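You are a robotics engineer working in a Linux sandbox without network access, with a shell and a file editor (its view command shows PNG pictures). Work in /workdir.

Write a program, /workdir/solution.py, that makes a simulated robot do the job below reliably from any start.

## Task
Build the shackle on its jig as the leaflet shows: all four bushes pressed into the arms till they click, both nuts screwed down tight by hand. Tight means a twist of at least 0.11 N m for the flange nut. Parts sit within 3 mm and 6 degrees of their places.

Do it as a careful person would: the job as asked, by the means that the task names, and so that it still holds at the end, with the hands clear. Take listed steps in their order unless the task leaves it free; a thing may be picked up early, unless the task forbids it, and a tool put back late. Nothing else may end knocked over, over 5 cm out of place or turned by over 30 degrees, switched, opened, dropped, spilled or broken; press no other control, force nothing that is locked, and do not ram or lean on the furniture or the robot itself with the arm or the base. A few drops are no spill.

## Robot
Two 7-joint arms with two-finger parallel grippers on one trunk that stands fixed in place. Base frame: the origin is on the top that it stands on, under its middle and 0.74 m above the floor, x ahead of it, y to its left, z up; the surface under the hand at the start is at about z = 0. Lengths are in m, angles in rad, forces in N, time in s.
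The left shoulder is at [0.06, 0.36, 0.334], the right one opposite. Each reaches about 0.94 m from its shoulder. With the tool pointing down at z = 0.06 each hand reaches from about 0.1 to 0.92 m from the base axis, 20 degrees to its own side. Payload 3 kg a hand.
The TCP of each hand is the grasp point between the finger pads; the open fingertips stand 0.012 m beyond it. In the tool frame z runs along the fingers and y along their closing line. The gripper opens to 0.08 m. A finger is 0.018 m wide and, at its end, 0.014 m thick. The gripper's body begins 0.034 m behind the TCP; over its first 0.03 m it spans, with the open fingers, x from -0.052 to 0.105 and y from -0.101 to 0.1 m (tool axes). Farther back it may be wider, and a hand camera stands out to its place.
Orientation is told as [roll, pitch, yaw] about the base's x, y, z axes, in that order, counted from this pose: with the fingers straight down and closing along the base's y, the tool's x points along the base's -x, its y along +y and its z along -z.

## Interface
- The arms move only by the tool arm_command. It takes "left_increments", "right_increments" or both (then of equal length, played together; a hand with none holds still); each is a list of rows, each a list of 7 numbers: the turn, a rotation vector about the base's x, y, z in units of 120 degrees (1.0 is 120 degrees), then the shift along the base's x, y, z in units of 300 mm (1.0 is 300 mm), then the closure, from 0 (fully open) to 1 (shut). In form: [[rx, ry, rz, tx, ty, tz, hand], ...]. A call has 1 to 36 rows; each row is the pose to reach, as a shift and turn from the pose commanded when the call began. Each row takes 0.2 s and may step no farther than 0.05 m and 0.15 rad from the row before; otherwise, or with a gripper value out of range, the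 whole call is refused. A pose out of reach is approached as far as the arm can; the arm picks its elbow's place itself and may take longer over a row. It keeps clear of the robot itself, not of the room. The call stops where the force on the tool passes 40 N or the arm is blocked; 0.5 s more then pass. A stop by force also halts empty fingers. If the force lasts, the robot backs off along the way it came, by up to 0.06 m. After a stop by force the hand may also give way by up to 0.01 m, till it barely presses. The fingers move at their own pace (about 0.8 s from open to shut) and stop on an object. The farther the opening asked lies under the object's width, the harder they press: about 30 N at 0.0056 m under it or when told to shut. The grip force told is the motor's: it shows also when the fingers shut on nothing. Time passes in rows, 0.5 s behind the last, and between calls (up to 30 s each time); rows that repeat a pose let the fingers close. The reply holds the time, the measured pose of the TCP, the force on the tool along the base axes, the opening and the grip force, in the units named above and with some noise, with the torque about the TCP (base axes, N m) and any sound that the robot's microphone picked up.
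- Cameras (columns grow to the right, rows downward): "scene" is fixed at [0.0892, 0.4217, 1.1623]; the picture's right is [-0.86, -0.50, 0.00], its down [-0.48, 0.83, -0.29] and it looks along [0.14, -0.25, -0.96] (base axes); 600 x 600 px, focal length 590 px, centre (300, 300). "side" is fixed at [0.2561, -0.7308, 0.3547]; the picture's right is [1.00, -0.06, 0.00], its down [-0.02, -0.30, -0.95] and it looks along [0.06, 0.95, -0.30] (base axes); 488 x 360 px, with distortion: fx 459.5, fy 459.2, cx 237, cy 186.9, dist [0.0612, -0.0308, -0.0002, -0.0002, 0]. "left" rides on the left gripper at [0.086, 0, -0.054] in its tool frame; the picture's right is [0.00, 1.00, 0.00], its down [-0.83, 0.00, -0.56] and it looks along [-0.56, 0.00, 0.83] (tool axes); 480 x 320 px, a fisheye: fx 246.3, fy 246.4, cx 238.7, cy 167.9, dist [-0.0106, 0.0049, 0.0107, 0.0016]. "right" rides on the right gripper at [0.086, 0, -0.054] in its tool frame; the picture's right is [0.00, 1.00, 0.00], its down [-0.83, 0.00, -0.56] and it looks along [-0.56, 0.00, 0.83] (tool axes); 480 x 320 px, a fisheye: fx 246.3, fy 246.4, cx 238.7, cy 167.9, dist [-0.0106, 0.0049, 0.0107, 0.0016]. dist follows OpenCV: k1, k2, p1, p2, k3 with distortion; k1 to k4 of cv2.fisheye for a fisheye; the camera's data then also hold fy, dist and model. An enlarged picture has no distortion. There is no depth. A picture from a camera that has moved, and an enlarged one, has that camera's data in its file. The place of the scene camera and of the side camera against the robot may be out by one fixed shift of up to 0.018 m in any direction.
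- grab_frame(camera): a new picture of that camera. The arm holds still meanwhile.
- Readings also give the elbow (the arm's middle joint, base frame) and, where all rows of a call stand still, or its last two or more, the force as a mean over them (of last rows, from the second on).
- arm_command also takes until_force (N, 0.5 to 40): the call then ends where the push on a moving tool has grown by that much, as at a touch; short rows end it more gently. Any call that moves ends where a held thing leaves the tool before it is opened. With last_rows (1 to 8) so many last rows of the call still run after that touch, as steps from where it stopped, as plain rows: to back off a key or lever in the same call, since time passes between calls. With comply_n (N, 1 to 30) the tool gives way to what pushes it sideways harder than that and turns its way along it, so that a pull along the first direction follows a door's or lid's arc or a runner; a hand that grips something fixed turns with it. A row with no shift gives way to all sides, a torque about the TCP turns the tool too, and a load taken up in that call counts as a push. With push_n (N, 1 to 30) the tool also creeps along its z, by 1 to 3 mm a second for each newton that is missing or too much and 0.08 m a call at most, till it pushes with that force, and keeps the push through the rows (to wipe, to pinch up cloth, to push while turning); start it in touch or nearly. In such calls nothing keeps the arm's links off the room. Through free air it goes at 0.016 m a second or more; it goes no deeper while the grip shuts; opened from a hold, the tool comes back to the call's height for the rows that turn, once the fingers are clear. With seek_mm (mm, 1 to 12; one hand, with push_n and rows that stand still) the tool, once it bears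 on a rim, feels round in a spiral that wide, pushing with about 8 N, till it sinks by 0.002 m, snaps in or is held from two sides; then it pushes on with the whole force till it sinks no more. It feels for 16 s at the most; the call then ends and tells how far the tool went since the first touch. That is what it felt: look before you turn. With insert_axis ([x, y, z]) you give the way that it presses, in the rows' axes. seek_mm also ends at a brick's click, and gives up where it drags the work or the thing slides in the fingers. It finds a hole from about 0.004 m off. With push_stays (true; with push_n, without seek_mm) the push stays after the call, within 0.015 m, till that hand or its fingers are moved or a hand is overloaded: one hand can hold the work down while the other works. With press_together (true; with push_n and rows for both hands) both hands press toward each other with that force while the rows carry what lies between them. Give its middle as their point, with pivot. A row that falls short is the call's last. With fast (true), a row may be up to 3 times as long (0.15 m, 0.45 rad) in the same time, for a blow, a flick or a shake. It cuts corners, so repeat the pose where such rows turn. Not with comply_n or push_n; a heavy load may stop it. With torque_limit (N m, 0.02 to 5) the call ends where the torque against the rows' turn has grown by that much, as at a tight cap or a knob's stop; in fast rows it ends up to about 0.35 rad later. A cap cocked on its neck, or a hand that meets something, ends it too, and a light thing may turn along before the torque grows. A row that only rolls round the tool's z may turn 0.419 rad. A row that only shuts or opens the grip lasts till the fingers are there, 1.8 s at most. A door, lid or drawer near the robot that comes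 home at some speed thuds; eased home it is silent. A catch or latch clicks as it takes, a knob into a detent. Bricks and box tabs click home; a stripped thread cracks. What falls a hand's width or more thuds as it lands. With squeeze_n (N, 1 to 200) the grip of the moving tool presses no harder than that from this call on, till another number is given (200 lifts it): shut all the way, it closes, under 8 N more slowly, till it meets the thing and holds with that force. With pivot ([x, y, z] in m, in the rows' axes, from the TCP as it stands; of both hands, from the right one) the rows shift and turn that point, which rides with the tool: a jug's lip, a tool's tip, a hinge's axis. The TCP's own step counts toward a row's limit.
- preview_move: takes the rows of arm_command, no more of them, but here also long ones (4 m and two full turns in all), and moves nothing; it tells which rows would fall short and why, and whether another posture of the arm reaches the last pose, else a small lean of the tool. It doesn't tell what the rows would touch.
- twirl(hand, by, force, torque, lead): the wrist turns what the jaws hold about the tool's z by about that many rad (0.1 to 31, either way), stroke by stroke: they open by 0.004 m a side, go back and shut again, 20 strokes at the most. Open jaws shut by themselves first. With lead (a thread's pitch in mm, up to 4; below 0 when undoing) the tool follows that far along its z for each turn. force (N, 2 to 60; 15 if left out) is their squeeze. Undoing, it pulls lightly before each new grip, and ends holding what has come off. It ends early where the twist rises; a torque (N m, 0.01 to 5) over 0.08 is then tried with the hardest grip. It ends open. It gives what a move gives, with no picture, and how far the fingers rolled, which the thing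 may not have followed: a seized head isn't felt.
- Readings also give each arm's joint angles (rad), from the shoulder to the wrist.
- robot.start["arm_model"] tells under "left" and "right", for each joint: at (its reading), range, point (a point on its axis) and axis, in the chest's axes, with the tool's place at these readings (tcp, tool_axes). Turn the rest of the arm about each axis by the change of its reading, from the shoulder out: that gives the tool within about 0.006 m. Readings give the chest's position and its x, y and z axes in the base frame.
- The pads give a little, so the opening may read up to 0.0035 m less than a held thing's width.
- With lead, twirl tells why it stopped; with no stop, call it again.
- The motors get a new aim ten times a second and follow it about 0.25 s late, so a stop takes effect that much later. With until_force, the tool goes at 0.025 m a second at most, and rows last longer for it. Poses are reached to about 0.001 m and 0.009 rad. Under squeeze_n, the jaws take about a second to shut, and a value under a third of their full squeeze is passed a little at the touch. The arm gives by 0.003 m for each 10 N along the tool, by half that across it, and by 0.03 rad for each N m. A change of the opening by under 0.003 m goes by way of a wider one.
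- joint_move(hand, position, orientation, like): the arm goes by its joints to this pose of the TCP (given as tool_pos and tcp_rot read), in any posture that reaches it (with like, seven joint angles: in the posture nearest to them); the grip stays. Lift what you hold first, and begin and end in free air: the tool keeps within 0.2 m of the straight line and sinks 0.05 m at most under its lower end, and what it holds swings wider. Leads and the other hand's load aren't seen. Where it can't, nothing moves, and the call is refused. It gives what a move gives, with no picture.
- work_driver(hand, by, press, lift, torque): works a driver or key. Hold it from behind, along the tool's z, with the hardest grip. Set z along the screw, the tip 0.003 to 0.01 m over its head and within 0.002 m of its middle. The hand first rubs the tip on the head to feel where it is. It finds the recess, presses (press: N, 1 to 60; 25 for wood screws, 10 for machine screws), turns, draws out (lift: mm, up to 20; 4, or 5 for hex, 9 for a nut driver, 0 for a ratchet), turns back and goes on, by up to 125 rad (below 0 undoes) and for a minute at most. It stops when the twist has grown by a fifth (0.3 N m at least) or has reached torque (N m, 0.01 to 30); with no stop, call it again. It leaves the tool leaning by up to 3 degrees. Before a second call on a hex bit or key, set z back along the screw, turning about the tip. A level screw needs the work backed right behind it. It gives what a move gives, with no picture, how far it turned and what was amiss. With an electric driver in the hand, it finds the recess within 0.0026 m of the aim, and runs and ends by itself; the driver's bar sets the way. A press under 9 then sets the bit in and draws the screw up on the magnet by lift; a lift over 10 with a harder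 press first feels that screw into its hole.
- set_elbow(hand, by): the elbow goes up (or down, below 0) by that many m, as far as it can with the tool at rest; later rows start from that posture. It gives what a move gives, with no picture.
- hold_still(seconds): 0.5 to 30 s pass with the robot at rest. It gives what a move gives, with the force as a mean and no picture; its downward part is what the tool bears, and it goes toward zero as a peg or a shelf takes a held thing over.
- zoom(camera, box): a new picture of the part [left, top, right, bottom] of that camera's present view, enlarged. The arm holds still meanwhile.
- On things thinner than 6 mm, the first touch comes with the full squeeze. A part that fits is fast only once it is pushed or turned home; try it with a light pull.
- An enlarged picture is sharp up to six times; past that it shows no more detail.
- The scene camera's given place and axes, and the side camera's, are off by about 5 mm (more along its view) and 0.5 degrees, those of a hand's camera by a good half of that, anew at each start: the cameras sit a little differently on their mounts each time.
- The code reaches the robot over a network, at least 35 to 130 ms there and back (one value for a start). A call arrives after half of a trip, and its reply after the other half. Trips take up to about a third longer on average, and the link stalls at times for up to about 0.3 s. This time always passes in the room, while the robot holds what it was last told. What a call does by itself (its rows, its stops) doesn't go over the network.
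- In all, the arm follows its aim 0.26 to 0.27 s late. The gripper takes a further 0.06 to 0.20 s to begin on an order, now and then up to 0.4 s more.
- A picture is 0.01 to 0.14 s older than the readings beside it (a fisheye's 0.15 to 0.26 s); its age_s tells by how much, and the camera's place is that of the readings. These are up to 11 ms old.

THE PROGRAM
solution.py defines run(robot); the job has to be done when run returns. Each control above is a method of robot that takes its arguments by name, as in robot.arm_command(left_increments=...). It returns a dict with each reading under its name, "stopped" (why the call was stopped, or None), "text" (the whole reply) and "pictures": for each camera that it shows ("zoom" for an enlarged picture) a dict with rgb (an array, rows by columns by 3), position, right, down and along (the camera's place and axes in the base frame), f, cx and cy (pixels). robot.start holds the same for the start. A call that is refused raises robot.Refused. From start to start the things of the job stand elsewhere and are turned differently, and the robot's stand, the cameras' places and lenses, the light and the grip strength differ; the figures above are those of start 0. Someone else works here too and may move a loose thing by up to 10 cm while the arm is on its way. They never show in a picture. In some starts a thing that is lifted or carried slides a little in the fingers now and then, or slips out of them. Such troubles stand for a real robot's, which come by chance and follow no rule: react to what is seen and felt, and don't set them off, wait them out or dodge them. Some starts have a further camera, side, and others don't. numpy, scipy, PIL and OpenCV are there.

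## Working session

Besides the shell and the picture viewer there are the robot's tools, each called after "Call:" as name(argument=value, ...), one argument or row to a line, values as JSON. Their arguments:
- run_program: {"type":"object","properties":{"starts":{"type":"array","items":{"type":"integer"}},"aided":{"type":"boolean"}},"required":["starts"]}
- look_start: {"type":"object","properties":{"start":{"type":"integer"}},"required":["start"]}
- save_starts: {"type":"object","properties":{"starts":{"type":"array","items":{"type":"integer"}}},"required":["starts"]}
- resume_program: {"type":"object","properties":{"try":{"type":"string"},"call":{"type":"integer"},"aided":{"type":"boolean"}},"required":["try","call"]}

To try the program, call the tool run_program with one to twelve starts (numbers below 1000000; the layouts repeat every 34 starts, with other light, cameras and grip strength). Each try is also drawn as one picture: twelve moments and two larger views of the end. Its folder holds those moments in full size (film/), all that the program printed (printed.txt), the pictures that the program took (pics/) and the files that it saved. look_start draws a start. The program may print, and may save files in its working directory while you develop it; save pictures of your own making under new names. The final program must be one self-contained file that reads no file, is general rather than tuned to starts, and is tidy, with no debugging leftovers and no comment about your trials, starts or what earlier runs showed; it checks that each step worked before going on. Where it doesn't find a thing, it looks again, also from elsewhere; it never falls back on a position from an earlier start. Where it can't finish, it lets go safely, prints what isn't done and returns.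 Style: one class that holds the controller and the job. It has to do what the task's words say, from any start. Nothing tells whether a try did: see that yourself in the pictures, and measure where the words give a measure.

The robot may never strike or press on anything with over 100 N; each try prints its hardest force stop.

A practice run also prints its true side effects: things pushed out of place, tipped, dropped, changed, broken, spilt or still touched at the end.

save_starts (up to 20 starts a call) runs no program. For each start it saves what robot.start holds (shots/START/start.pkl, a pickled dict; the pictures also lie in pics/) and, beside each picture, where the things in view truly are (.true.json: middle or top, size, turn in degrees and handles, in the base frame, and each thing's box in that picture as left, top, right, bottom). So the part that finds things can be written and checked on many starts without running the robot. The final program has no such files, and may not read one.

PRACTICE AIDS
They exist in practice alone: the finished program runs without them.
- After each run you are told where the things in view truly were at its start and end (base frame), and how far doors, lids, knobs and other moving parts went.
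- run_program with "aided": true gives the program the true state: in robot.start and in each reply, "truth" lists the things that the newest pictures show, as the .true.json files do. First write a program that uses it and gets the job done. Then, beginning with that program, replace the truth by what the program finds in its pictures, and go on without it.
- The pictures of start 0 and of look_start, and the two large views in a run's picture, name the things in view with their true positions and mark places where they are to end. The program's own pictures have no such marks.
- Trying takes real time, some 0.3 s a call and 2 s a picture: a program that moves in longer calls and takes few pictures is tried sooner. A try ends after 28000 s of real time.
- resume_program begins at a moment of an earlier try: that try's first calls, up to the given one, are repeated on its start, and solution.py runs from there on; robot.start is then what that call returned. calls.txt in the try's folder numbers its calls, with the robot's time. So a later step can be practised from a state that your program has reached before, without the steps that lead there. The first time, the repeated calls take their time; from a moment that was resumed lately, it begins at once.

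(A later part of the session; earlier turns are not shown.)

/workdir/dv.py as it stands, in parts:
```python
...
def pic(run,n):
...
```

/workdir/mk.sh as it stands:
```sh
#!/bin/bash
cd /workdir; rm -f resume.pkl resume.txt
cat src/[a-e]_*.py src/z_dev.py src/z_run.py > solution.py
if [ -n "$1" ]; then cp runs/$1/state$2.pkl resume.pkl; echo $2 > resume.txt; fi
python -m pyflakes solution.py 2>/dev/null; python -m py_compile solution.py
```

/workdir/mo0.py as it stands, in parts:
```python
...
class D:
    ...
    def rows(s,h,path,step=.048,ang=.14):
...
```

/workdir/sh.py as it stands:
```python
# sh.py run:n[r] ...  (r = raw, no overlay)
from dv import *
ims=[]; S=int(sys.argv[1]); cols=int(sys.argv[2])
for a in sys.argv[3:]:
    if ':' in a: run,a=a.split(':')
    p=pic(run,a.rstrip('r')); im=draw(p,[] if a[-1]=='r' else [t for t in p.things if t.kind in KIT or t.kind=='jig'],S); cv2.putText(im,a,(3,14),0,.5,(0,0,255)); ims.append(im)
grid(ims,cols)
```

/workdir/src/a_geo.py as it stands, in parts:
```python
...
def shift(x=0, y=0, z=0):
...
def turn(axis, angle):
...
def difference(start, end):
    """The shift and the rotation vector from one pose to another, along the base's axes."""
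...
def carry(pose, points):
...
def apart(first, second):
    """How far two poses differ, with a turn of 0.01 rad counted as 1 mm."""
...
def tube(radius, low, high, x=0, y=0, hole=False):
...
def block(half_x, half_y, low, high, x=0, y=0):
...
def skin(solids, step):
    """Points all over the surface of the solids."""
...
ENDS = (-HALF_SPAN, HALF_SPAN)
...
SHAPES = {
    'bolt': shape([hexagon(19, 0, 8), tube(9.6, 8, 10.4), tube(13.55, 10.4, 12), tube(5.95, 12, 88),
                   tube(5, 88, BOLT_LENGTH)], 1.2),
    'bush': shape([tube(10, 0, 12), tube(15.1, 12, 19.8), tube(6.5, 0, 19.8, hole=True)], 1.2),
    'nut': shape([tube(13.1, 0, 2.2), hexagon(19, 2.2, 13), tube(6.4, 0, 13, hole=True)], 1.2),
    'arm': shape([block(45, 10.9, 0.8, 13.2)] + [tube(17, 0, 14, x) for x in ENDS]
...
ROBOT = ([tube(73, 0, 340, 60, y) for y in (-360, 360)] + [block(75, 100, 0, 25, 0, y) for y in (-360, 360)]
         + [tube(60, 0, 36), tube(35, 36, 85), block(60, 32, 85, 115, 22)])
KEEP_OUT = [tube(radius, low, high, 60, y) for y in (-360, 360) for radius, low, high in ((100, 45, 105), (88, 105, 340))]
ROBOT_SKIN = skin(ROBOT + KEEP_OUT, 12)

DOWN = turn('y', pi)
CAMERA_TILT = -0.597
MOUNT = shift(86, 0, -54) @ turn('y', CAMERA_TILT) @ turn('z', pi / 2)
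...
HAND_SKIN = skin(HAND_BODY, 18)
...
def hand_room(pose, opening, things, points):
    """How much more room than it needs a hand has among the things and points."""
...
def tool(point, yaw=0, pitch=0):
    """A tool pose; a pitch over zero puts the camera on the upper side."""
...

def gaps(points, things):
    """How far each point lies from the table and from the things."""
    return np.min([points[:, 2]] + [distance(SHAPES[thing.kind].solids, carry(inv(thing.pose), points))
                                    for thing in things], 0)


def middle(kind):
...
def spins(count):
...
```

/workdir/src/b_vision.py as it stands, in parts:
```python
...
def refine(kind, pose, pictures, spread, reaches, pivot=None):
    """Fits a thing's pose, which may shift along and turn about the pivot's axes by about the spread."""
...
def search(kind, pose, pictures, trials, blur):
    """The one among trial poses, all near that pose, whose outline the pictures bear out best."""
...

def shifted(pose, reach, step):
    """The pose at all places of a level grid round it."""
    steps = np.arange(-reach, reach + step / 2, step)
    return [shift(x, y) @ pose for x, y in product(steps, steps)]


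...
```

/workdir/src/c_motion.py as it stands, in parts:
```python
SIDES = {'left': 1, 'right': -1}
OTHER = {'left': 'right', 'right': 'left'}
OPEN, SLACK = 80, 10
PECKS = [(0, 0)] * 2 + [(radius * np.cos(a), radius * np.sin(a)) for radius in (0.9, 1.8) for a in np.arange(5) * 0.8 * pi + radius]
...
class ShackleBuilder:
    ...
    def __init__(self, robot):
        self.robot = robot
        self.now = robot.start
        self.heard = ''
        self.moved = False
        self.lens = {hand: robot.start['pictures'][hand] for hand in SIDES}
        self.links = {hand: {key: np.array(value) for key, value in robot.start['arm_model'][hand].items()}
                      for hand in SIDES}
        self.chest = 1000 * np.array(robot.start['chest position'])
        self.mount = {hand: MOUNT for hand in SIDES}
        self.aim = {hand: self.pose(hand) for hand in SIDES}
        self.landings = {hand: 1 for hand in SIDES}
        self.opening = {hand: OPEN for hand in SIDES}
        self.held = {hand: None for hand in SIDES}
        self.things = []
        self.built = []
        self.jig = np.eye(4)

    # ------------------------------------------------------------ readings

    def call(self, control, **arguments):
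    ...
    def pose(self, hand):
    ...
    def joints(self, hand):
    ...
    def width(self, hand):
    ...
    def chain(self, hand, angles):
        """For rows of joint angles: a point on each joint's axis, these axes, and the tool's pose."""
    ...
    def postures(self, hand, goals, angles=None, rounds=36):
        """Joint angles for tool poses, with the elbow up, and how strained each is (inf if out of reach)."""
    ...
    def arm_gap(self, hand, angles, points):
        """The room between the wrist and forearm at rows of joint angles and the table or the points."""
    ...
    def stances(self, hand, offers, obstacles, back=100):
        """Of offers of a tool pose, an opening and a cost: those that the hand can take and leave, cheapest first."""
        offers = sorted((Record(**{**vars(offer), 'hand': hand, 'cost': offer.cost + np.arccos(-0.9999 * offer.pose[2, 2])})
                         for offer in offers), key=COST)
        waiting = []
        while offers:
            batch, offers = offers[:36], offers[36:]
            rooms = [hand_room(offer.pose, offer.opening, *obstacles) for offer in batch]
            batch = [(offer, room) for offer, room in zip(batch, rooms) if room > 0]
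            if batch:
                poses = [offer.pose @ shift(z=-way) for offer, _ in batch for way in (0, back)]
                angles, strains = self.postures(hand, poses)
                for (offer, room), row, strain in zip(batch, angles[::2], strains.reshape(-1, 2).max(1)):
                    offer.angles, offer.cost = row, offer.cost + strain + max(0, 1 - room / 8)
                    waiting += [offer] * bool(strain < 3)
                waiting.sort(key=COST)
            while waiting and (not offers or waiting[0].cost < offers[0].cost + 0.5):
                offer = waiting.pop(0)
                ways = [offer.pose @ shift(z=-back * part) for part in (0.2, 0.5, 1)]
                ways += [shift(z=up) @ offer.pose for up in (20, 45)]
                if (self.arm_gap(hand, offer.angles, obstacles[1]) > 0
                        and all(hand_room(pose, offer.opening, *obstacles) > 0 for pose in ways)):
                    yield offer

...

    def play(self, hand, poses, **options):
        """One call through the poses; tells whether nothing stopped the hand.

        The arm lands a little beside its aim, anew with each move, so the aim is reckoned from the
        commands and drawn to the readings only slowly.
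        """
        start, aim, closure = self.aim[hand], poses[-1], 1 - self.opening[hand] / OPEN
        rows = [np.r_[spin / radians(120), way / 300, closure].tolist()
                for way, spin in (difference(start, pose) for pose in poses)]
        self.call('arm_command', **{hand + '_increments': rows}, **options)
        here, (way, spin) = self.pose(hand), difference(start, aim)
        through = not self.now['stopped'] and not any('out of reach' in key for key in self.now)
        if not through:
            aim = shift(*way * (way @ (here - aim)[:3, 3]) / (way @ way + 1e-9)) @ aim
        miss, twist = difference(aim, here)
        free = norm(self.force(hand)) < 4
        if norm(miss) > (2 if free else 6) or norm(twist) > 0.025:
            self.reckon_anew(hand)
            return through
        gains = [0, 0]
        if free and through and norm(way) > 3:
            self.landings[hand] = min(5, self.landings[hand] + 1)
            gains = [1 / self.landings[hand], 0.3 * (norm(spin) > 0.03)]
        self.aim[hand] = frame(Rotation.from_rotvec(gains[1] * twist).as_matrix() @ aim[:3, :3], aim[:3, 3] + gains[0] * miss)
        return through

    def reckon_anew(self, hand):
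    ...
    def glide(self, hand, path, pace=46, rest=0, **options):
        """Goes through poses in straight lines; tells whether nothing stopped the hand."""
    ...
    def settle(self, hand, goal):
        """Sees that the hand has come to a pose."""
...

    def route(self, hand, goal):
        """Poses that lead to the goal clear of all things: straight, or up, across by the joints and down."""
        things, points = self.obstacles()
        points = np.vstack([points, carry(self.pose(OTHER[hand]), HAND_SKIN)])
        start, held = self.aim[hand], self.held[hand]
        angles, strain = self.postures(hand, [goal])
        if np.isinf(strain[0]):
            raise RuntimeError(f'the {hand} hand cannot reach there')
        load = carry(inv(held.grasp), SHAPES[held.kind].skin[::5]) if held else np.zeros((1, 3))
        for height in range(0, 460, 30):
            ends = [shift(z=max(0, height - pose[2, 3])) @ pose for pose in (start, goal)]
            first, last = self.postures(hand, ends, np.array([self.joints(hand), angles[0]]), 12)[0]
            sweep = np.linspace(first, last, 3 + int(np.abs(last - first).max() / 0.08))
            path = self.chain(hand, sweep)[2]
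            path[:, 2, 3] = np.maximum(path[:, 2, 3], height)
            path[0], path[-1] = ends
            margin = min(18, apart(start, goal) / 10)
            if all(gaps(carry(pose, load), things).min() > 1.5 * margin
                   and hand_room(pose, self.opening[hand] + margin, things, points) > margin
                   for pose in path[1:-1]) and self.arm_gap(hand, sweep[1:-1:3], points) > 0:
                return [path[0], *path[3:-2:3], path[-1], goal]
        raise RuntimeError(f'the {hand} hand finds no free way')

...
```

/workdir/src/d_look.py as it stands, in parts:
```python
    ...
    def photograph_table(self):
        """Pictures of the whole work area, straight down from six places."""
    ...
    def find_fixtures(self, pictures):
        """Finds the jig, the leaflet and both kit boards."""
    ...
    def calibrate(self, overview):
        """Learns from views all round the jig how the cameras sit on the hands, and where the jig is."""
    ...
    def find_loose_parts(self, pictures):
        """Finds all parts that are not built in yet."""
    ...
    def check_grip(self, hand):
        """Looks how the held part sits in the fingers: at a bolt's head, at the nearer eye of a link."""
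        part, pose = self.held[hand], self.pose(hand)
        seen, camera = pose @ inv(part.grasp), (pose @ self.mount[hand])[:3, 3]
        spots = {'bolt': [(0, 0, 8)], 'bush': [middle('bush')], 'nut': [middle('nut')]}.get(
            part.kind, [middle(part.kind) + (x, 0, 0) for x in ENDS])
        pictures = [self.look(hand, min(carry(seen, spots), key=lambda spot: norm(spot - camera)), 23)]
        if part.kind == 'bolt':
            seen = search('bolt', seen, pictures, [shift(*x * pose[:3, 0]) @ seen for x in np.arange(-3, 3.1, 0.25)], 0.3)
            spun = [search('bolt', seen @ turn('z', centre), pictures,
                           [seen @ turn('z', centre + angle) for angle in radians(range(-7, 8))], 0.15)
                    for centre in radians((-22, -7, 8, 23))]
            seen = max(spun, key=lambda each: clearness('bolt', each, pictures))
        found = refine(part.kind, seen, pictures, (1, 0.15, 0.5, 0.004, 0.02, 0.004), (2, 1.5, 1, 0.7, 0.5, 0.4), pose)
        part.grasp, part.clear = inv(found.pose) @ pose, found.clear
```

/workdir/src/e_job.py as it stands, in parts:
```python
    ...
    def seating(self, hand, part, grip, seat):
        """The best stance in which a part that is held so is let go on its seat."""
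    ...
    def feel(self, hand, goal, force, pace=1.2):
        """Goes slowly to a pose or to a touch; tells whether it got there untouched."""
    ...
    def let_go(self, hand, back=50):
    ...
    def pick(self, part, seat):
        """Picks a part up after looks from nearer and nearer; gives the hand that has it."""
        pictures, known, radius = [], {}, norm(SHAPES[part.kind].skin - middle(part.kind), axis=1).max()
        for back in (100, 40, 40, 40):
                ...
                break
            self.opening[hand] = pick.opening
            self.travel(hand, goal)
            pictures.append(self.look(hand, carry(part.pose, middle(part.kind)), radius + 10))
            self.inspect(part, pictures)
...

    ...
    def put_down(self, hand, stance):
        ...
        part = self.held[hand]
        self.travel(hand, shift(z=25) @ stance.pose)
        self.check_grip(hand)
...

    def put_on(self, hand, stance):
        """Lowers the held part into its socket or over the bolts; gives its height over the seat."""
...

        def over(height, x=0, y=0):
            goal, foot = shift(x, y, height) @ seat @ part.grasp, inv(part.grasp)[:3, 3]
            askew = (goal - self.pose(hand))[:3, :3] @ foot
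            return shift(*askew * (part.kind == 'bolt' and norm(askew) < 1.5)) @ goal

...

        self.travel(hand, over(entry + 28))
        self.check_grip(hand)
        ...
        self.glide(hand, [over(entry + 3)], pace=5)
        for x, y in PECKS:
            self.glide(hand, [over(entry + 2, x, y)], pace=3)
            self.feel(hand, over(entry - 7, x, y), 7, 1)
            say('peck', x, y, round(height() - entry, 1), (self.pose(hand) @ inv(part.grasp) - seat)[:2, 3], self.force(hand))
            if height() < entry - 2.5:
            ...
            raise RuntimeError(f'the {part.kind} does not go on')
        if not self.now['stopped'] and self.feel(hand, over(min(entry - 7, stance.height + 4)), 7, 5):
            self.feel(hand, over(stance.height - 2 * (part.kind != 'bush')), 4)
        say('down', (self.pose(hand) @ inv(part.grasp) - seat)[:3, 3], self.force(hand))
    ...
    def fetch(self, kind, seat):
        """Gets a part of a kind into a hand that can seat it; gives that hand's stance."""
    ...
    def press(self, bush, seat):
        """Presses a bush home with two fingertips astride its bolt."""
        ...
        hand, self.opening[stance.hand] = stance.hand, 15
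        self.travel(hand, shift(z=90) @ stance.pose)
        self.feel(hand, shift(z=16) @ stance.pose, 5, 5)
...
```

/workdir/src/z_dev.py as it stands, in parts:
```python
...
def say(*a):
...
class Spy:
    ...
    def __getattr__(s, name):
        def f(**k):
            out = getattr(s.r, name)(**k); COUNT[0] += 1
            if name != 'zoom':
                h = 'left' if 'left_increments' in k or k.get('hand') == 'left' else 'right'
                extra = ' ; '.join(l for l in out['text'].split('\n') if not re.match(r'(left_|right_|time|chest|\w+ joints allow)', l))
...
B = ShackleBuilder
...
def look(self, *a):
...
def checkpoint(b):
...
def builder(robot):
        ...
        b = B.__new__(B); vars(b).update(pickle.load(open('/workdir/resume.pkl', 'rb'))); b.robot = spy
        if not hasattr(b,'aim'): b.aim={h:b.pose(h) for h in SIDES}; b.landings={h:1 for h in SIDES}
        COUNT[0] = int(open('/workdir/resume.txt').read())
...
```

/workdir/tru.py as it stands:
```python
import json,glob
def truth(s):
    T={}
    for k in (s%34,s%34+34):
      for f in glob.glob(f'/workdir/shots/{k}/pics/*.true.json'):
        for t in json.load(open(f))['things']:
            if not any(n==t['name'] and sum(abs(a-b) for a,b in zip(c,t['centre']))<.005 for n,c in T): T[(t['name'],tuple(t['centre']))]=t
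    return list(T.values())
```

View /workdir/runs/022_start8/film.png

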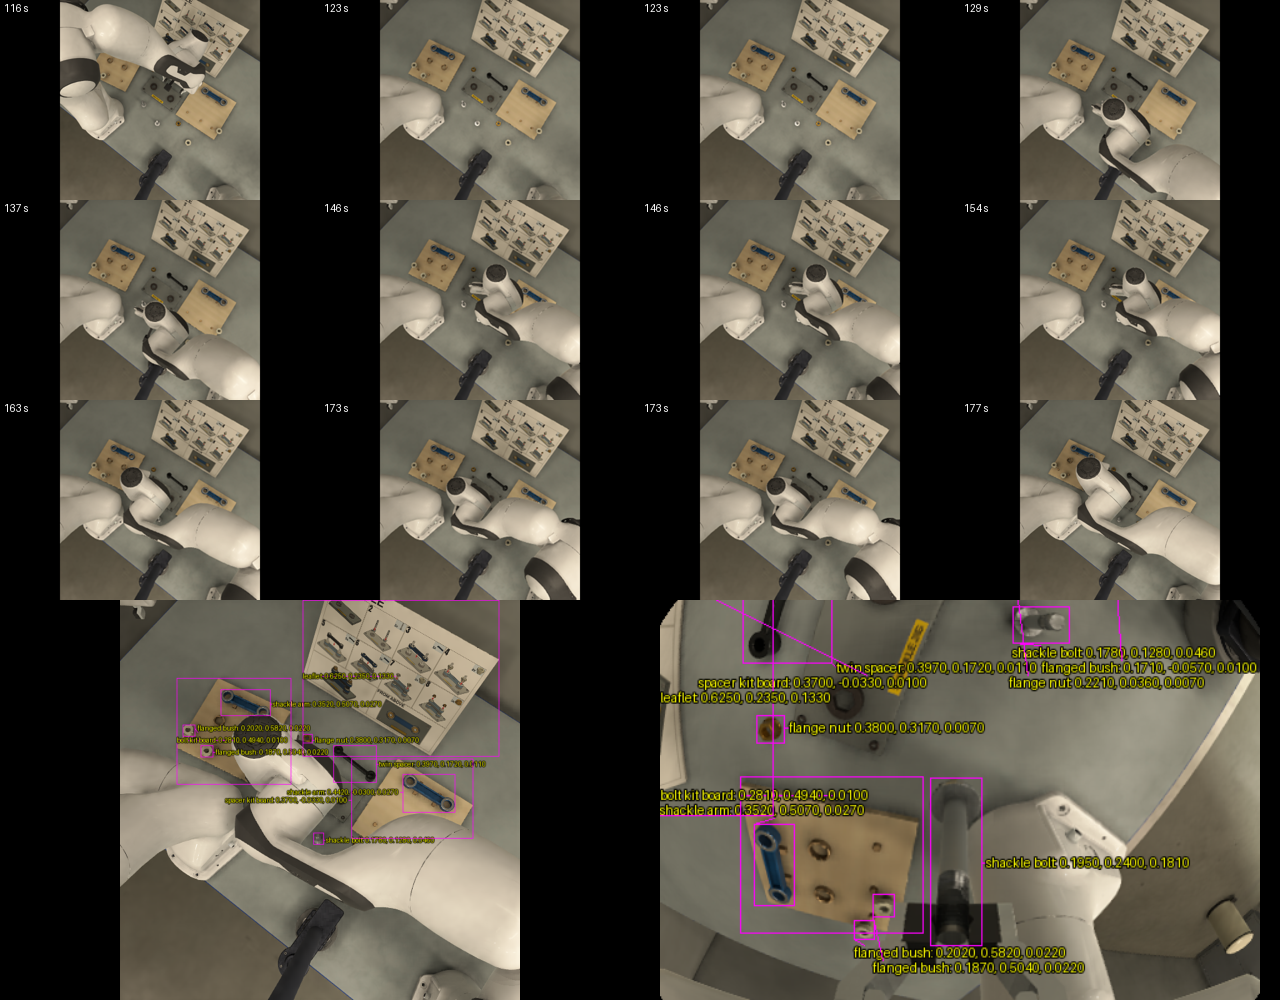

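```bash
cd /workdir && python - <<'EOF'
import cv2,numpy as np
fs=['shots/0/pics/000_left.png','shots/34/pics/000_left.png','shots/8/pics/000_right.png','shots/20/pics/000_right.png','shots/22/pics/000_left.png','shots/7/pics/000_left.png']
ims=[cv2.imread(f) for f in fs]
cv2.imwrite('v/a.png',np.vstack([np.hstack(ims[:3]),np.hstack(ims[3:])]))
EOF
```

```text
(no output)
```

View /workdir/v/a.png

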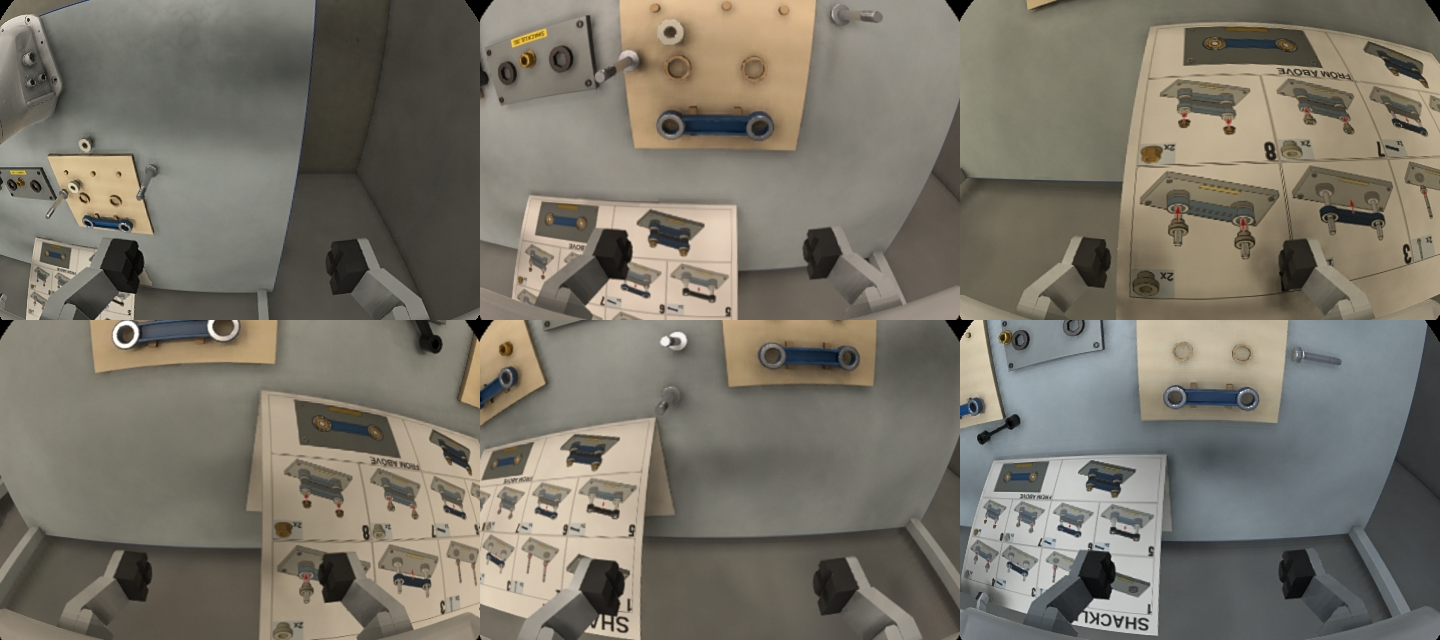

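```bash
cd /workdir && python - <<'EOF'
s=open('src/a_geo.py').read()
s=s.replace("""ROBOT_SKIN = skin(ROBOT + KEEP_OUT, 12)
""","""ROBOT_SKIN = skin(ROBOT + KEEP_OUT, 12)
SHOULDERS = {hand: skin([block(125, 70, 235, 420, 60, y), tube(85, 420, 720, 60, y)], 25)
             for hand, y in (('left', 360), ('right', -360))}
""")
s=s.replace("@ pose\n\n\n\ndef gaps","@ pose\n\n\ndef gaps")
open('src/a_geo.py','w').write(s)

s=open('src/c_motion.py').read()
s=s.replace("""        self.jig = np.eye(4)
""","""        self.jig = np.eye(4)
        self.barred = []
""")
s=s.replace("""        waiting = []
        while offers:
""","""        for barred in (each for each in self.barred if each.hand == hand):
            offers = [offer for offer in offers if (np.abs(offer.pose - barred.pose)[:3] > (0.25, 0.25, 0.25, 25)).any()]
        obstacles, waiting = (obstacles[0], np.vstack([obstacles[1], SHOULDERS[OTHER[hand]]])), []
        while offers:
""")
a=s.index("    def play(self"); b=s.index("        here, (way, spin)")
s=s[:a]+'''    def rows(self, hand, poses):
        closure = 1 - self.opening[hand] / OPEN
        return {hand + '_increments': [np.r_[spin / radians(120), way / 300, closure].tolist()
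                                       for way, spin in (difference(self.aim[hand], pose) for pose in poses)]}

    def play(self, hand, poses, **options):
        """One call through the poses; tells whether nothing stopped the hand."""
        self.call('arm_command', **self.rows(hand, poses), **options)
        through = not self.now['stopped'] and not any('out of reach' in key for key in self.now)
        self.reckon(hand, poses[-1], through)
        part = self.held[hand]
        if part and self.width(hand) < 3:
            self.held[hand], self.unsure = None, True
            raise RuntimeError(f'the {part.kind} has slipped out of the fingers')
        return through

    def reckon(self, hand, aim, through):
        """Keeps track of the commanded pose.

        The arm lands a little beside its aim, anew with each move, so the aim is reckoned from the
        commands and drawn to the readings only slowly.
        """
'''+s[b:]
s=s.replace("""        here, (way, spin) = self.pose(hand), difference(start, aim)
        through = not self.now['stopped'] and not any('out of reach' in key for key in self.now)
        if not through:""","""        here, (way, spin) = self.pose(hand), difference(self.aim[hand], aim)
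        if 'is now the measured one' in self.now['text']:
            aim = here
        elif not through:""")
s=s.replace("""            self.reckon_anew(hand)
            return through
""","""            self.reckon_anew(hand)
            return
""").replace("""aim[:3, 3] + gains[0] * miss)
        return through
""","""aim[:3, 3] + gains[0] * miss)
""")
s=s.replace("""        self.barred = []
""","""        self.barred = []
        self.unsure = False
""")
a=s.index("    def route(self")
s=s[:a]+'''    def routes(self, hand, goal):
        """Lists of poses that lead to the goal clear of all things: up, across by the joints, and down."""
        things, points = self.obstacles()
        points = np.vstack([points, SHOULDERS[OTHER[hand]], carry(self.pose(OTHER[hand]), HAND_SKIN)])
        start, held = self.aim[hand], self.held[hand]
        angles, strain = self.postures(hand, [goal])
        load = carry(inv(held.grasp), SHAPES[held.kind].skin[::5]) if held else np.zeros((1, 3))
        opening = held.width if held else max(self.opening[hand], self.width(hand))

        def free(pose):
            margin = min(18, apart(pose, start) / 5 - 3, apart(pose, goal) / 5 - 3)
            return (gaps(carry(pose, load), things).min() > 1.5 * margin
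                    and hand_room(pose, opening + max(0, margin), things, points) > margin)

        lowest = min(start[2, 3], goal[2, 3])
        for height in np.arange(lowest, max(lowest + 1, 460) * np.isfinite(strain[0]), 30):
            ends = [shift(z=max(0, height - pose[2, 3])) @ pose for pose in (start, goal)]
            first, last = self.postures(hand, ends, np.array([self.joints(hand), angles[0]]), 12)[0]
            sweep = np.linspace(first, last, 3 + int(np.abs(last - first).max() / 0.08))
            for bulge in (0, 90):
                path = self.chain(hand, sweep)[2]
                path[:, 0, 3] += bulge * np.sin(np.linspace(0, pi, len(path))) ** 2
                path[:, 2, 3] = np.maximum(path[:, 2, 3], height)
                path[0], path[-1] = ends
                if all(map(free, path[1:-1])) and (bulge or self.arm_gap(hand, sweep[1:-1:3], points) > 0):
                    yield [path[0], *path[3:-2:3], path[-1], goal]

    def cross(self, hand, goal, onward=()):
        """Follows the first route that the robot can take to the goal and onward; tells whether it got there."""
        for _ in range(2):
            route = next((route for route in islice(self.routes(hand, goal), 0, 12, 1) if 'would fall short' not in
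                          self.robot.preview_move(**self.rows(hand, [*route, *onward]))['text']), None)
            if route is None:
                break
            if self.glide(hand, route, rest=2):
                return True
        return False

    def travel(self, hand, goal, stance=None):
        """Takes a hand to a pose in free air, with the other one out of its way. A stance out of reach is barred."""
        other = OTHER[hand]
        if not self.held[other] and SIDES[other] * self.pose(other)[1, 3] < min(750, 700 - SIDES[hand] * goal[1, 3]):
            self.park(other)
        if not self.cross(hand, goal, [stance.pose] if stance else []):
            self.barred += [stance] * bool(stance)
            raise RuntimeError(f'the {hand} hand finds no way')
        self.settle(hand, goal)

    def park(self, hand):
        if not self.cross(hand, tool((140, 850 * SIDES[hand], 400), SIDES[hand])):
            raise RuntimeError(f'the {hand} hand cannot get out of the way')
'''
s=s.replace("islice(self.routes(hand, goal), 0, 12, 1)","islice(self.routes(hand, goal), 10)")
open('src/c_motion.py','w').write(s)

s=open('src/e_job.py').read()
s=s.replace("""            self.travel(hand, goal)
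            pictures.append""","""            self.travel(hand, goal, pick)
            pictures.append""")
s=s.replace("self.travel(hand, shift(z=25) @ stance.pose)","self.travel(hand, shift(z=25) @ stance.pose, stance)")
s=s.replace("self.travel(hand, over(entry + 28))","self.travel(hand, over(entry + 28), stance)")
s=s.replace("self.travel(hand, shift(z=90) @ stance.pose)","self.travel(hand, shift(z=90) @ stance.pose, stance)")
open('src/e_job.py','w').write(s)

s=open('src/z_dev.py').read()
s=s.replace("""            if name != 'zoom':
""","""            if name == 'preview_move':
                print(COUNT[0], name, out['text'][:300].replace('\\n', ' ') if 'would fall' in out['text'] else 'ok', file=s.text, flush=True)
            elif name != 'zoom':
""")
s=s.replace("""        if not hasattr(b,'aim'):""","""        for k,v in vars(B(Record(start=pickle.load(open('/workdir/shots/8/start.pkl','rb'))))).items(): vars(b).setdefault(k,v)
        if 'aim' not in pickle.load(open('/workdir/resume.pkl', 'rb')):""")
s=s.replace("s.r, name)(**k); COUNT[0] += 1","s.r, name)(**k); COUNT[0] += 1")
open('src/z_dev.py','w').write(s)
EOF
cat > src/z_run.py <<'EOF'
def run(robot):
    b, resumed = builder(robot)
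    try:
        if not resumed:
            for h in SIDES: b.glide(h,[shift(z=max(0,380-b.pose(h)[2,3]))@b.pose(h)])
            pics=b.photograph_table(); b.find_fixtures(pics); b.calibrate(pics); b.find_loose_parts(pics); del pics
            checkpoint(b)
        steps=[('bolt',x,12) for x in ENDS]+[('arm',0,24)]+[('bush',x,26) for x in ENDS]+[('spacer',0,46),('arm',0,68)]+[('bush',x,70) for x in ENDS]+[('nut',x,90) for x in ENDS]
        for tries in range(16):
          if len(b.built)==11: break
          kind,x,z=steps[len(b.built)]
          try:
            if b.unsure: b.find_loose_parts(b.photograph_table()); b.unsure=False
            seat=b.jig@shift(x,0,z)
            hand=next((h for h,p in b.held.items() if p),None)
            st=b.seating(hand,b.held[hand],b.held[hand],seat) if hand else b.fetch(kind,seat)
            part=b.held[st.hand]; checkpoint(b)
            h=b.put_on(st.hand,st)
            if kind=='nut':
                checkpoint(b)
                for i in range(3):
                    b.call('twirl',hand=st.hand,by=25,force=15,torque=0.18,lead=1.75); say(b.now['text'][-400:])
                b.reckon_anew(st.hand)
            elif kind!='bush' and h>3: say('not seated'); break
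            b.let_go(st.hand); b.built.append(part)
            b.look(st.hand,carry(seat,middle(kind)),80 if kind in ('arm','spacer') else 40)
            checkpoint(b)
            if kind=='bush': b.press(part,seat)
            part.pose=st.seat
            checkpoint(b)
          except RuntimeError as e:
            say(e)
            if not b.unsure and 'no way' not in str(e): raise
    except Exception: say(traceback.format_exc())
    print(b.now['time'],round(time.process_time()))
EOF
cp src/z_run.py z_run_main.py; ./mk.sh 012_start8 90; grep -n preview runs/017_start8/calls.txt | head -2; ls runs | tail -8
```

```text
92:92 120.2 s preview_move
93:93 121.8 s preview_move
015_start8
016_start8
017_start8
018_start8
019_start8
020_start8
021_start8
022_start8
```

Call:
resume_program(
  try="012_start8",
  call=90,
)

```text
start 8: the program ran to its end; ended at 183 s after 41 calls; force stops 0; side effects: sh bolt1 is still touched; picture: runs/023_start8/film.png
truly, at the start (base frame, m): shackle arm middle [0.352, 0.507, 0.027], turned -80.0 degrees; shackle arm middle [0.442, -0.03, 0.027], turned -87.0 degrees; shackle bolt middle [0.192, 0.238, 0.046], turned -108.0 degrees; shackle bolt middle [0.156, 0.123, 0.046], turned -14.0 degrees; twin spacer middle [0.397, 0.172, 0.011], turned 87.0 degrees; flanged bush middle [0.202, 0.582, 0.022], turned -59.0 degrees; flanged bush middle [0.187, 0.504, 0.022], turned -89.0 degrees; flanged bush middle [0.171, -0.057, 0.01], turned -107.0 degrees; flanged bush middle [0.308, -0.146, 0.022], turned 60.0 degrees; flange nut middle [0.38, 0.317, 0.007], turned 49.0 degrees; flange nut middle [0.221, 0.036, 0.007], turned -19.0 degrees; leaflet middle [0.625, 0.235, 0.133], turned -87.0 degrees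; bolt kit board middle [0.281, 0.494, 0.01], turned -80.0 degrees; spacer kit board middle [0.37, -0.033, 0.01], turned -87.0 degrees
truly, at the end (base frame, m): shackle arm middle [0.352, 0.507, 0.027], turned -80.0 degrees; shackle arm middle [0.442, -0.03, 0.027], turned -87.0 degrees; shackle bolt middle [0.192, 0.238, 0.046], turned -108.0 degrees; shackle bolt middle [0.301, 0.146, 0.064], turned 23.0 degrees; twin spacer middle [0.397, 0.172, 0.011], turned 87.0 degrees; flanged bush middle [0.202, 0.582, 0.022], turned -59.0 degrees; flanged bush middle [0.187, 0.504, 0.022], turned -89.0 degrees; flanged bush middle [0.171, -0.057, 0.01], turned -107.0 degrees; flanged bush middle [0.308, -0.146, 0.022], turned 60.0 degrees; flange nut middle [0.38, 0.317, 0.007], turned 49.0 degrees; flange nut middle [0.221, 0.036, 0.007], turned -19.0 degrees; spacer kit board middle [0.37, -0.033, 0.01], turned -87.0 degrees; leaflet middle [0.625, 0.235, 0.133], turned -87.0 degrees; bolt kit board middle [0.281, 0.494, 0.01], turned -80.0 degrees
182.7 7
```

```bash
cd /workdir && grep -v '^peck' runs/023_start8/log.txt | head -12;  cut -c1-200 runs/023_start8/texts.txt | head -18; python sh.py 700 2 023_start8:$(grep check_grip runs/023_start8/log.txt | head -1 | cut -d' ' -f1 | tr -d '#')
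```

```text
#90 t117 c1.0 plan_pick right w12 tilt0 rel0 cost1.01
#97 t133 c0.1 inspect bolt [155.71 122.48   0.01] lean0.1 yaw9.9 d[-0.06 -0.76  0.01] clear0.48
#97 t133 c0.9 plan_pick right w12 tilt0 rel0 cost0.17
#101 t137 c0.1 inspect bolt [155.77 122.39   0.02] lean0.1 yaw9.8 d[ 0.07 -0.07  0.01] clear0.48
#101 t137 c0.9 plan_pick right w12 tilt0 rel0 cost0.16
#104 t142 c0.0 close_on bolt 11.5
checkpoint 105
#109 t147 c0.3 check_grip [-0.11 -0.56  0.  ] [ 0.2 -0.1 16. ] clear0.38
down [1.21 1.78 5.32] [-0.6  1.3  0.2]
#131 t183 c0.6 put_on 5.32042624281951 F[-0.6  1.3  0.2]
not seated
91 preview_move ok
92 arm_command {'left_increments': 28} 124.2 left [137.  850.3 398.9] [-1.0, 0.6, -0.1] 0.0798 
93 preview_move ok
94 arm_command {'right_increments': 29} 130.8 right [153.5 123.4 164.7] [0.7, -1.0, -0.3] 0.0222 
95 arm_command {'right_increments': 2} 131.8 right [155.9 123.8 165.6] [0.3, 0.7, 0.4] 0.0222 
96 hold_still {'seconds': 0.5} 132.8 right [155.9 123.8 165.6] [0.1, 0.2, -1.1] 0.0222 
98 preview_move ok
99 arm_command {'right_increments': 5} 135.8 right [155.4 122.9 105.6] [-0.6, 0.4, 0.0] 0.0222 
100 hold_still {'seconds': 0.5} 136.9 right [155.4 122.9 105.7] [-1.1, 0.0, -0.2] 0.0222 
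102 arm_command {'right_increments': 2} 139.0 right [156.6 122.9 105.5] [0.2, -0.5, -0.3] 0.0222 
103 arm_command {'right_increments': 8, 'until_force': 6} 141.2 right [157.2 123.6  64.4] [0.2, -0.1, -0.1] 0.0222 
104 arm_command {'right_increments': 2} 142.4 right [157.2 123.6  64.4] [-0.5, -0.3, 0.1] 0.0115 
105 arm_command {'right_increments': 4} 143.8 right [157.8 122.7 110.1] [0.3, 0.8, -1.5] 0.0115 
106 preview_move ok
107 arm_command {'right_increments': 7} 146.0 right [303.4 144.4 111.9] [-0.1, -0.1, -0.9] 0.0115 
108 hold_still {'seconds': 0.5} 147.1 right [303.4 144.4 111.9] [-0.3, 0.0, -0.7] 0.0115 
110 arm_command {'right_increments': 3} 148.6 right [302.6 145.2  96.9] [-0.3, 0.0, -0.4] 0.0115 
111 arm_command {'right_increments': 2} 149.6 right [302.2 145.8  87.3] [-0.9, 0.0, -1.7] 0.0115 
```

View /workdir/v/a.png

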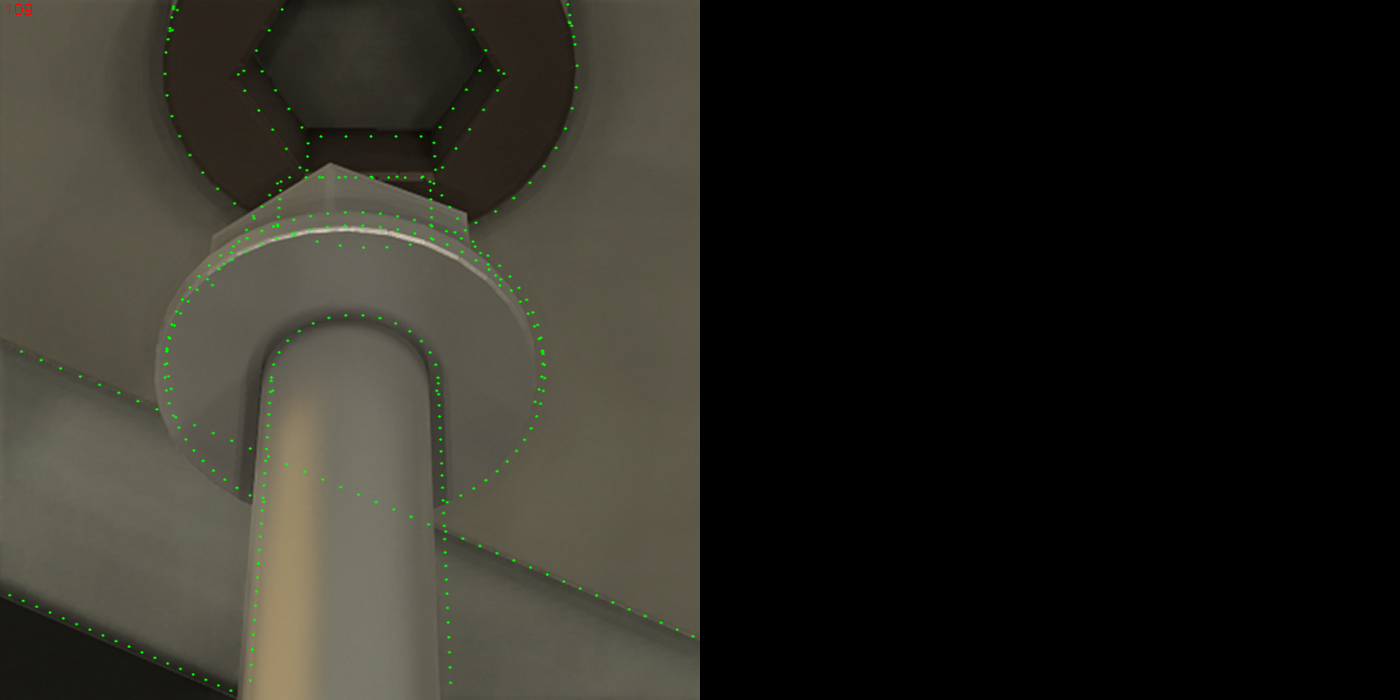

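```bash
cd /workdir && python - <<'EOF'
s=open('src/d_look.py').read()
a=s.index("        if part.kind == 'bolt':\n            seen = search")
s=s[:a]+'''        part.grasp, part.clear = fit_grip(part.kind, part.grasp, pictures)
'''
open('src/d_look.py','w').write(s)
s=open('src/b_vision.py').read()
s=s.replace('''def shifted(pose''','''def fit_grip(kind, grasp, pictures):
    """The grasp that pictures from the holding hand show, though the part may have slid, and how clearly."""
    hand = pictures[0].tool
    seen, steps = hand @ inv(grasp), np.arange(-8, 8.1, 0.8)
    slides = [hand @ shift(x, 0, z) @ turn('y', angle) @ inv(grasp)
              for x, z, angle in product(steps, steps, radians(range(-12, 13, 3)))]

    def fitted(pose, reaches):
        return refine(kind, pose, pictures, (1, 0.4, 1, 0.004, 0.02, 0.004), reaches, hand)

    stayed, slid = (fitted(pose, (2, 1.5, 1, 0.7, 0.5, 0.4)) for pose in (seen, search(kind, seen, pictures, slides, 0.6)))
    best = slid if slid.clear > 1.15 * stayed.clear else stayed
    if kind == 'bolt':
        best = max((fitted(best.pose @ spin, (0.8, 0.6, 0.4)) for spin in spins(120)[:20]), key=attrgetter('clear'))
    return inv(best.pose) @ hand, best.clear


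def shifted(pose''')
open('src/b_vision.py','w').write(s)
s=open('src/e_job.py').read()
s=s.replace("""        def over(height, x=0, y=0):
            goal, foot = shift(x, y, height) @ seat @ part.grasp, inv(part.grasp)[:3, 3]
""","""        def over(height, x=0, y=0):
            goal, foot = shift(x, y, height) @ seat @ part.grasp, inv(part.grasp)[:3, 3]
""")
open('src/e_job.py','w').write(s)
EOF
cat > g1.py <<'EOF'
from dv import *
for run,n,st in (('019_start8',104,101),('015_start8',105,102),('023_start8',109,105)):
    p=pic(run,n); S=pickle.load(open(f'runs/{run}/state{st}.pkl','rb'))
    part=S['held']['right']
    for d in (np.eye(4),shift(z=-3),shift(z=5),shift(x=3)@turn('y',.1),shift(x=-4,z=3)):
        t=time.time(); g,c=fit_grip('bolt',part.grasp@d,[p]); a,w=difference(np.eye(4),inv(g)@part.grasp); print(a,np.degrees(w),round(c,2),round(time.time()-t,1),'foot',(p.tool@inv(g))[:3,3])
EOF
python g1.py
```

```text
[ 1.05  1.17 -0.33] [  0.07  -0.11 -36.01] 0.47 0.9 foot [300.17 141.74  48.52]
[ 1.44  1.18 -0.63] [  0.13  -0.32 -36.01] 0.47 0.8 foot [300.04 141.68  48.82]
[ 2.89  1.33 -2.65] [  0.29  -0.45 -36.03] 0.43 0.8 foot [298.93 141.06  50.83]
[ 3.66  1.31 -1.21] [  0.95  -2.46 -36.  ] 0.45 0.8 foot [300.33 141.84  49.36]
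[ 1.66  1.2  -0.94] [  0.16  -0.34 -36.01] 0.47 0.9 foot [299.87 141.58  49.12]
[ 0.48  0.43 -0.48] [ -0.3    1.   -36.01] 0.46 0.8 foot [299.01 142.8   47.83]
[1.31 0.89 2.34] [ -0.01   0.12 -57.  ] 0.37 0.8 foot [299.6  143.14  44.97]
[ 3.44  0.62 -2.79] [  0.26  -0.31 -36.03] 0.44 0.9 foot [297.8  142.13  50.1 ]
[ 5.19  0.63 -2.76] [  1.12  -3.07 -36.01] 0.39 0.8 foot [299.04 142.91  50.1 ]
[ 4.65  0.79 -2.82] [  0.23  -0.47 -39.01] 0.34 0.8 foot [296.84 141.81  50.13]
[ 0.77  0.28 -0.6 ] [  0.1   -0.13 -36.  ] 0.46 0.7 foot [302.09 143.22  48.11]
[ 1.35  0.3  -1.26] [  0.14  -0.27 -36.01] 0.46 0.8 foot [301.72 143.03  48.77]
[ 1.35  0.3  -1.26] [  0.14  -0.27 -36.01] 0.46 0.7 foot [301.72 143.03  48.77]
[ 1.57  0.34 -1.73] [  0.12  -0.16 -36.02] 0.46 0.7 foot [301.41 142.88  49.23]
[ 1.14  0.29 -0.94] [  0.15  -0.29 -36.01] 0.47 0.7 foot [301.92 143.14  48.44]
```

```bash
cd /workdir && python - <<'EOF'
s=open('src/b_vision.py').read()
a=s.index("    def fitted(pose, reaches):"); b=s.index("    return inv(best.pose) @ hand")
s=s[:a]+'''    def fitted(pose, play, reaches=(2, 1.5, 1, 0.7, 0.5, 0.4, 0.3)):
        return refine(kind, pose, pictures, (play, 0.4, play / 2, 0.004, 0.02 * play, 0.004), reaches, hand)

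    stayed, slid = fitted(seen, 1), fitted(search(kind, seen, pictures, slides, 0.6), 10)
    best = slid if slid.clear > 1.06 * stayed.clear else stayed
    if kind == 'bolt':
        best = max((fitted(best.pose @ turn('z', angle), 0.5, (0.8, 0.6, 0.4)) for angle in radians(range(-30, 30, 3))),
                   key=attrgetter('clear'))
'''+s[b:]
open('src/b_vision.py','w').write(s)
EOF
python g1.py
```

```text
[ 0.38 -1.85 -0.08] [ 0.05  0.12 23.99] 0.47 0.8 foot [300.24 141.77  48.28]
[ 1.37 -1.83 -0.42] [-0.14 -0.76 23.99] 0.47 0.9 foot [300.25 141.79  48.58]
[ 1.33 -1.83 -0.49] [-0.12 -0.67 23.98] 0.47 0.8 foot [300.19 141.76  48.66]
[ 1.39 -1.84 -0.43] [-0.15 -0.78 23.98] 0.47 0.8 foot [300.25 141.79  48.59]
[ 1.35 -1.83 -0.45] [-0.13 -0.72 23.99] 0.47 0.8 foot [300.23 141.78  48.61]
[ 0.44 -1.37 -0.06] [ 0.16  0.56 23.99] 0.47 0.9 foot [299.33 142.97  47.39]
[ 2.01 -1.35 -0.35] [-0.13 -0.74 23.97] 0.48 0.9 foot [299.24 142.95  47.64]
[ 1.94 -1.35 -0.39] [-0.11 -0.63 23.98] 0.48 0.8 foot [299.2  142.93  47.68]
[ 2.03 -1.34 -0.81] [-0.17 -1.11 23.98] 0.45 0.8 foot [299.6  143.12  48.1 ]
[ 2.01 -1.35 -0.34] [-0.13 -0.74 23.98] 0.48 0.9 foot [299.25 142.95  47.63]
[ 0.21 -1.28 -0.21] [ 0.04  0.01 24.  ] 0.46 0.6 foot [302.27 143.33  47.72]
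[ 1.07 -1.25 -0.86] [-0.05 -0.48 23.99] 0.47 0.6 foot [302.   143.18  48.36]
[ 1.07 -1.25 -0.86] [-0.05 -0.48 23.99] 0.47 0.5 foot [302.   143.18  48.36]
[ 1.07 -1.25 -0.86] [-0.05 -0.48 23.99] 0.47 0.6 foot [302.   143.18  48.36]
[ 1.08 -1.25 -0.83] [-0.05 -0.51 24.  ] 0.47 0.5 foot [302.02 143.19  48.33]
```

```bash
cd /workdir && python - <<'EOF'
s=open('src/c_motion.py').read()
a=s.index("PECKS ="); b=s.index("COST =")
s=s[:a]+'''PECKS = [(0, 0, 0)] * 2 + [(radius * np.cos(0.8 * pi * i), radius * np.sin(0.8 * pi * i), radians(degrees))
                           for i, (radius, degrees) in enumerate(product((0.9, 1.8), (6, -6, 0, 12, -12)))]
'''+s[b:]
open('src/c_motion.py','w').write(s)
s=open('src/e_job.py').read()
s=s.replace("""        def over(height, x=0, y=0):
            goal, foot = shift(x, y, height) @ seat @ part.grasp, inv(part.grasp)[:3, 3]
""","""        def over(height, x=0, y=0, angle=0):
            goal = shift(x, y, height) @ seat @ turn('z', angle * (part.kind == 'bolt')) @ part.grasp
            foot = inv(part.grasp)[:3, 3]
""")
s=s.replace("""        for x, y in PECKS:
            self.glide(hand, [over(entry + 2, x, y)], pace=3)
            self.feel(hand, over(entry - 7, x, y), 7, 1)
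            say('peck', x, y,""","""        for peck in PECKS:
            self.glide(hand, [over(entry + 2, *peck)], pace=3)
            self.feel(hand, over(entry - 7, *peck), 7, 1)
            say('peck', np.array(peck),""")
s=s.replace("""        if not self.now['stopped'] and self.feel(hand, over(min(entry - 7, stance.height + 4)), 7, 5):
            self.feel(hand, over(stance.height - 2 * (part.kind != 'bush')), 4)""","""        peck = (0, 0, peck[2])
        if not self.now['stopped'] and self.feel(hand, over(min(entry - 7, stance.height + 4), *peck), 7, 5):
            self.feel(hand, over(stance.height - 2 * (part.kind != 'bush'), *peck), 4)""")
open('src/e_job.py','w').write(s)
EOF
./mk.sh 012_start8 90
```

```text
(no output)
```

Call:
resume_program(
  try="012_start8",
  call=90,
)

```text
start 8: the program ran to its end; ended at 199 s after 64 calls; force stops 0; side effects: none; picture: runs/024_start8/film.png
truly, at the start (base frame, m): shackle arm middle [0.352, 0.507, 0.027], turned -80.0 degrees; shackle arm middle [0.442, -0.03, 0.027], turned -87.0 degrees; shackle bolt middle [0.192, 0.238, 0.046], turned -108.0 degrees; shackle bolt middle [0.156, 0.123, 0.046], turned -14.0 degrees; twin spacer middle [0.397, 0.172, 0.011], turned 87.0 degrees; flanged bush middle [0.202, 0.582, 0.022], turned -59.0 degrees; flanged bush middle [0.187, 0.504, 0.022], turned -89.0 degrees; flanged bush middle [0.171, -0.057, 0.01], turned -107.0 degrees; flanged bush middle [0.308, -0.146, 0.022], turned 60.0 degrees; flange nut middle [0.38, 0.317, 0.007], turned 49.0 degrees; flange nut middle [0.221, 0.036, 0.007], turned -19.0 degrees; leaflet middle [0.625, 0.235, 0.133], turned -87.0 degrees; bolt kit board middle [0.281, 0.494, 0.01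], turned -80.0 degrees; spacer kit board middle [0.37, -0.033, 0.01], turned -87.0 degrees
truly, at the end (base frame, m): shackle arm middle [0.352, 0.507, 0.027], turned -80.0 degrees; shackle arm middle [0.442, -0.03, 0.027], turned -87.0 degrees; shackle bolt middle [0.3, 0.255, 0.058], turned 30.0 degrees; shackle bolt middle [0.3, 0.145, 0.058], turned 30.0 degrees; twin spacer middle [0.397, 0.172, 0.011], turned 87.0 degrees; flanged bush middle [0.202, 0.582, 0.022], turned -59.0 degrees; flanged bush middle [0.187, 0.504, 0.022], turned -89.0 degrees; flanged bush middle [0.171, -0.057, 0.01], turned -107.0 degrees; flanged bush middle [0.308, -0.146, 0.022], turned 60.0 degrees; flange nut middle [0.38, 0.317, 0.007], turned 49.0 degrees; flange nut middle [0.221, 0.036, 0.007], turned -19.0 degrees; bolt kit board middle [0.281, 0.494, 0.01], turned -80.0 degrees; leaflet middle [0.625, 0.235, 0.133], turned -87.0 degrees; spacer kit board middle [0.37, -0.033, 0.01], turned -87.0 degrees
194.4 16
```

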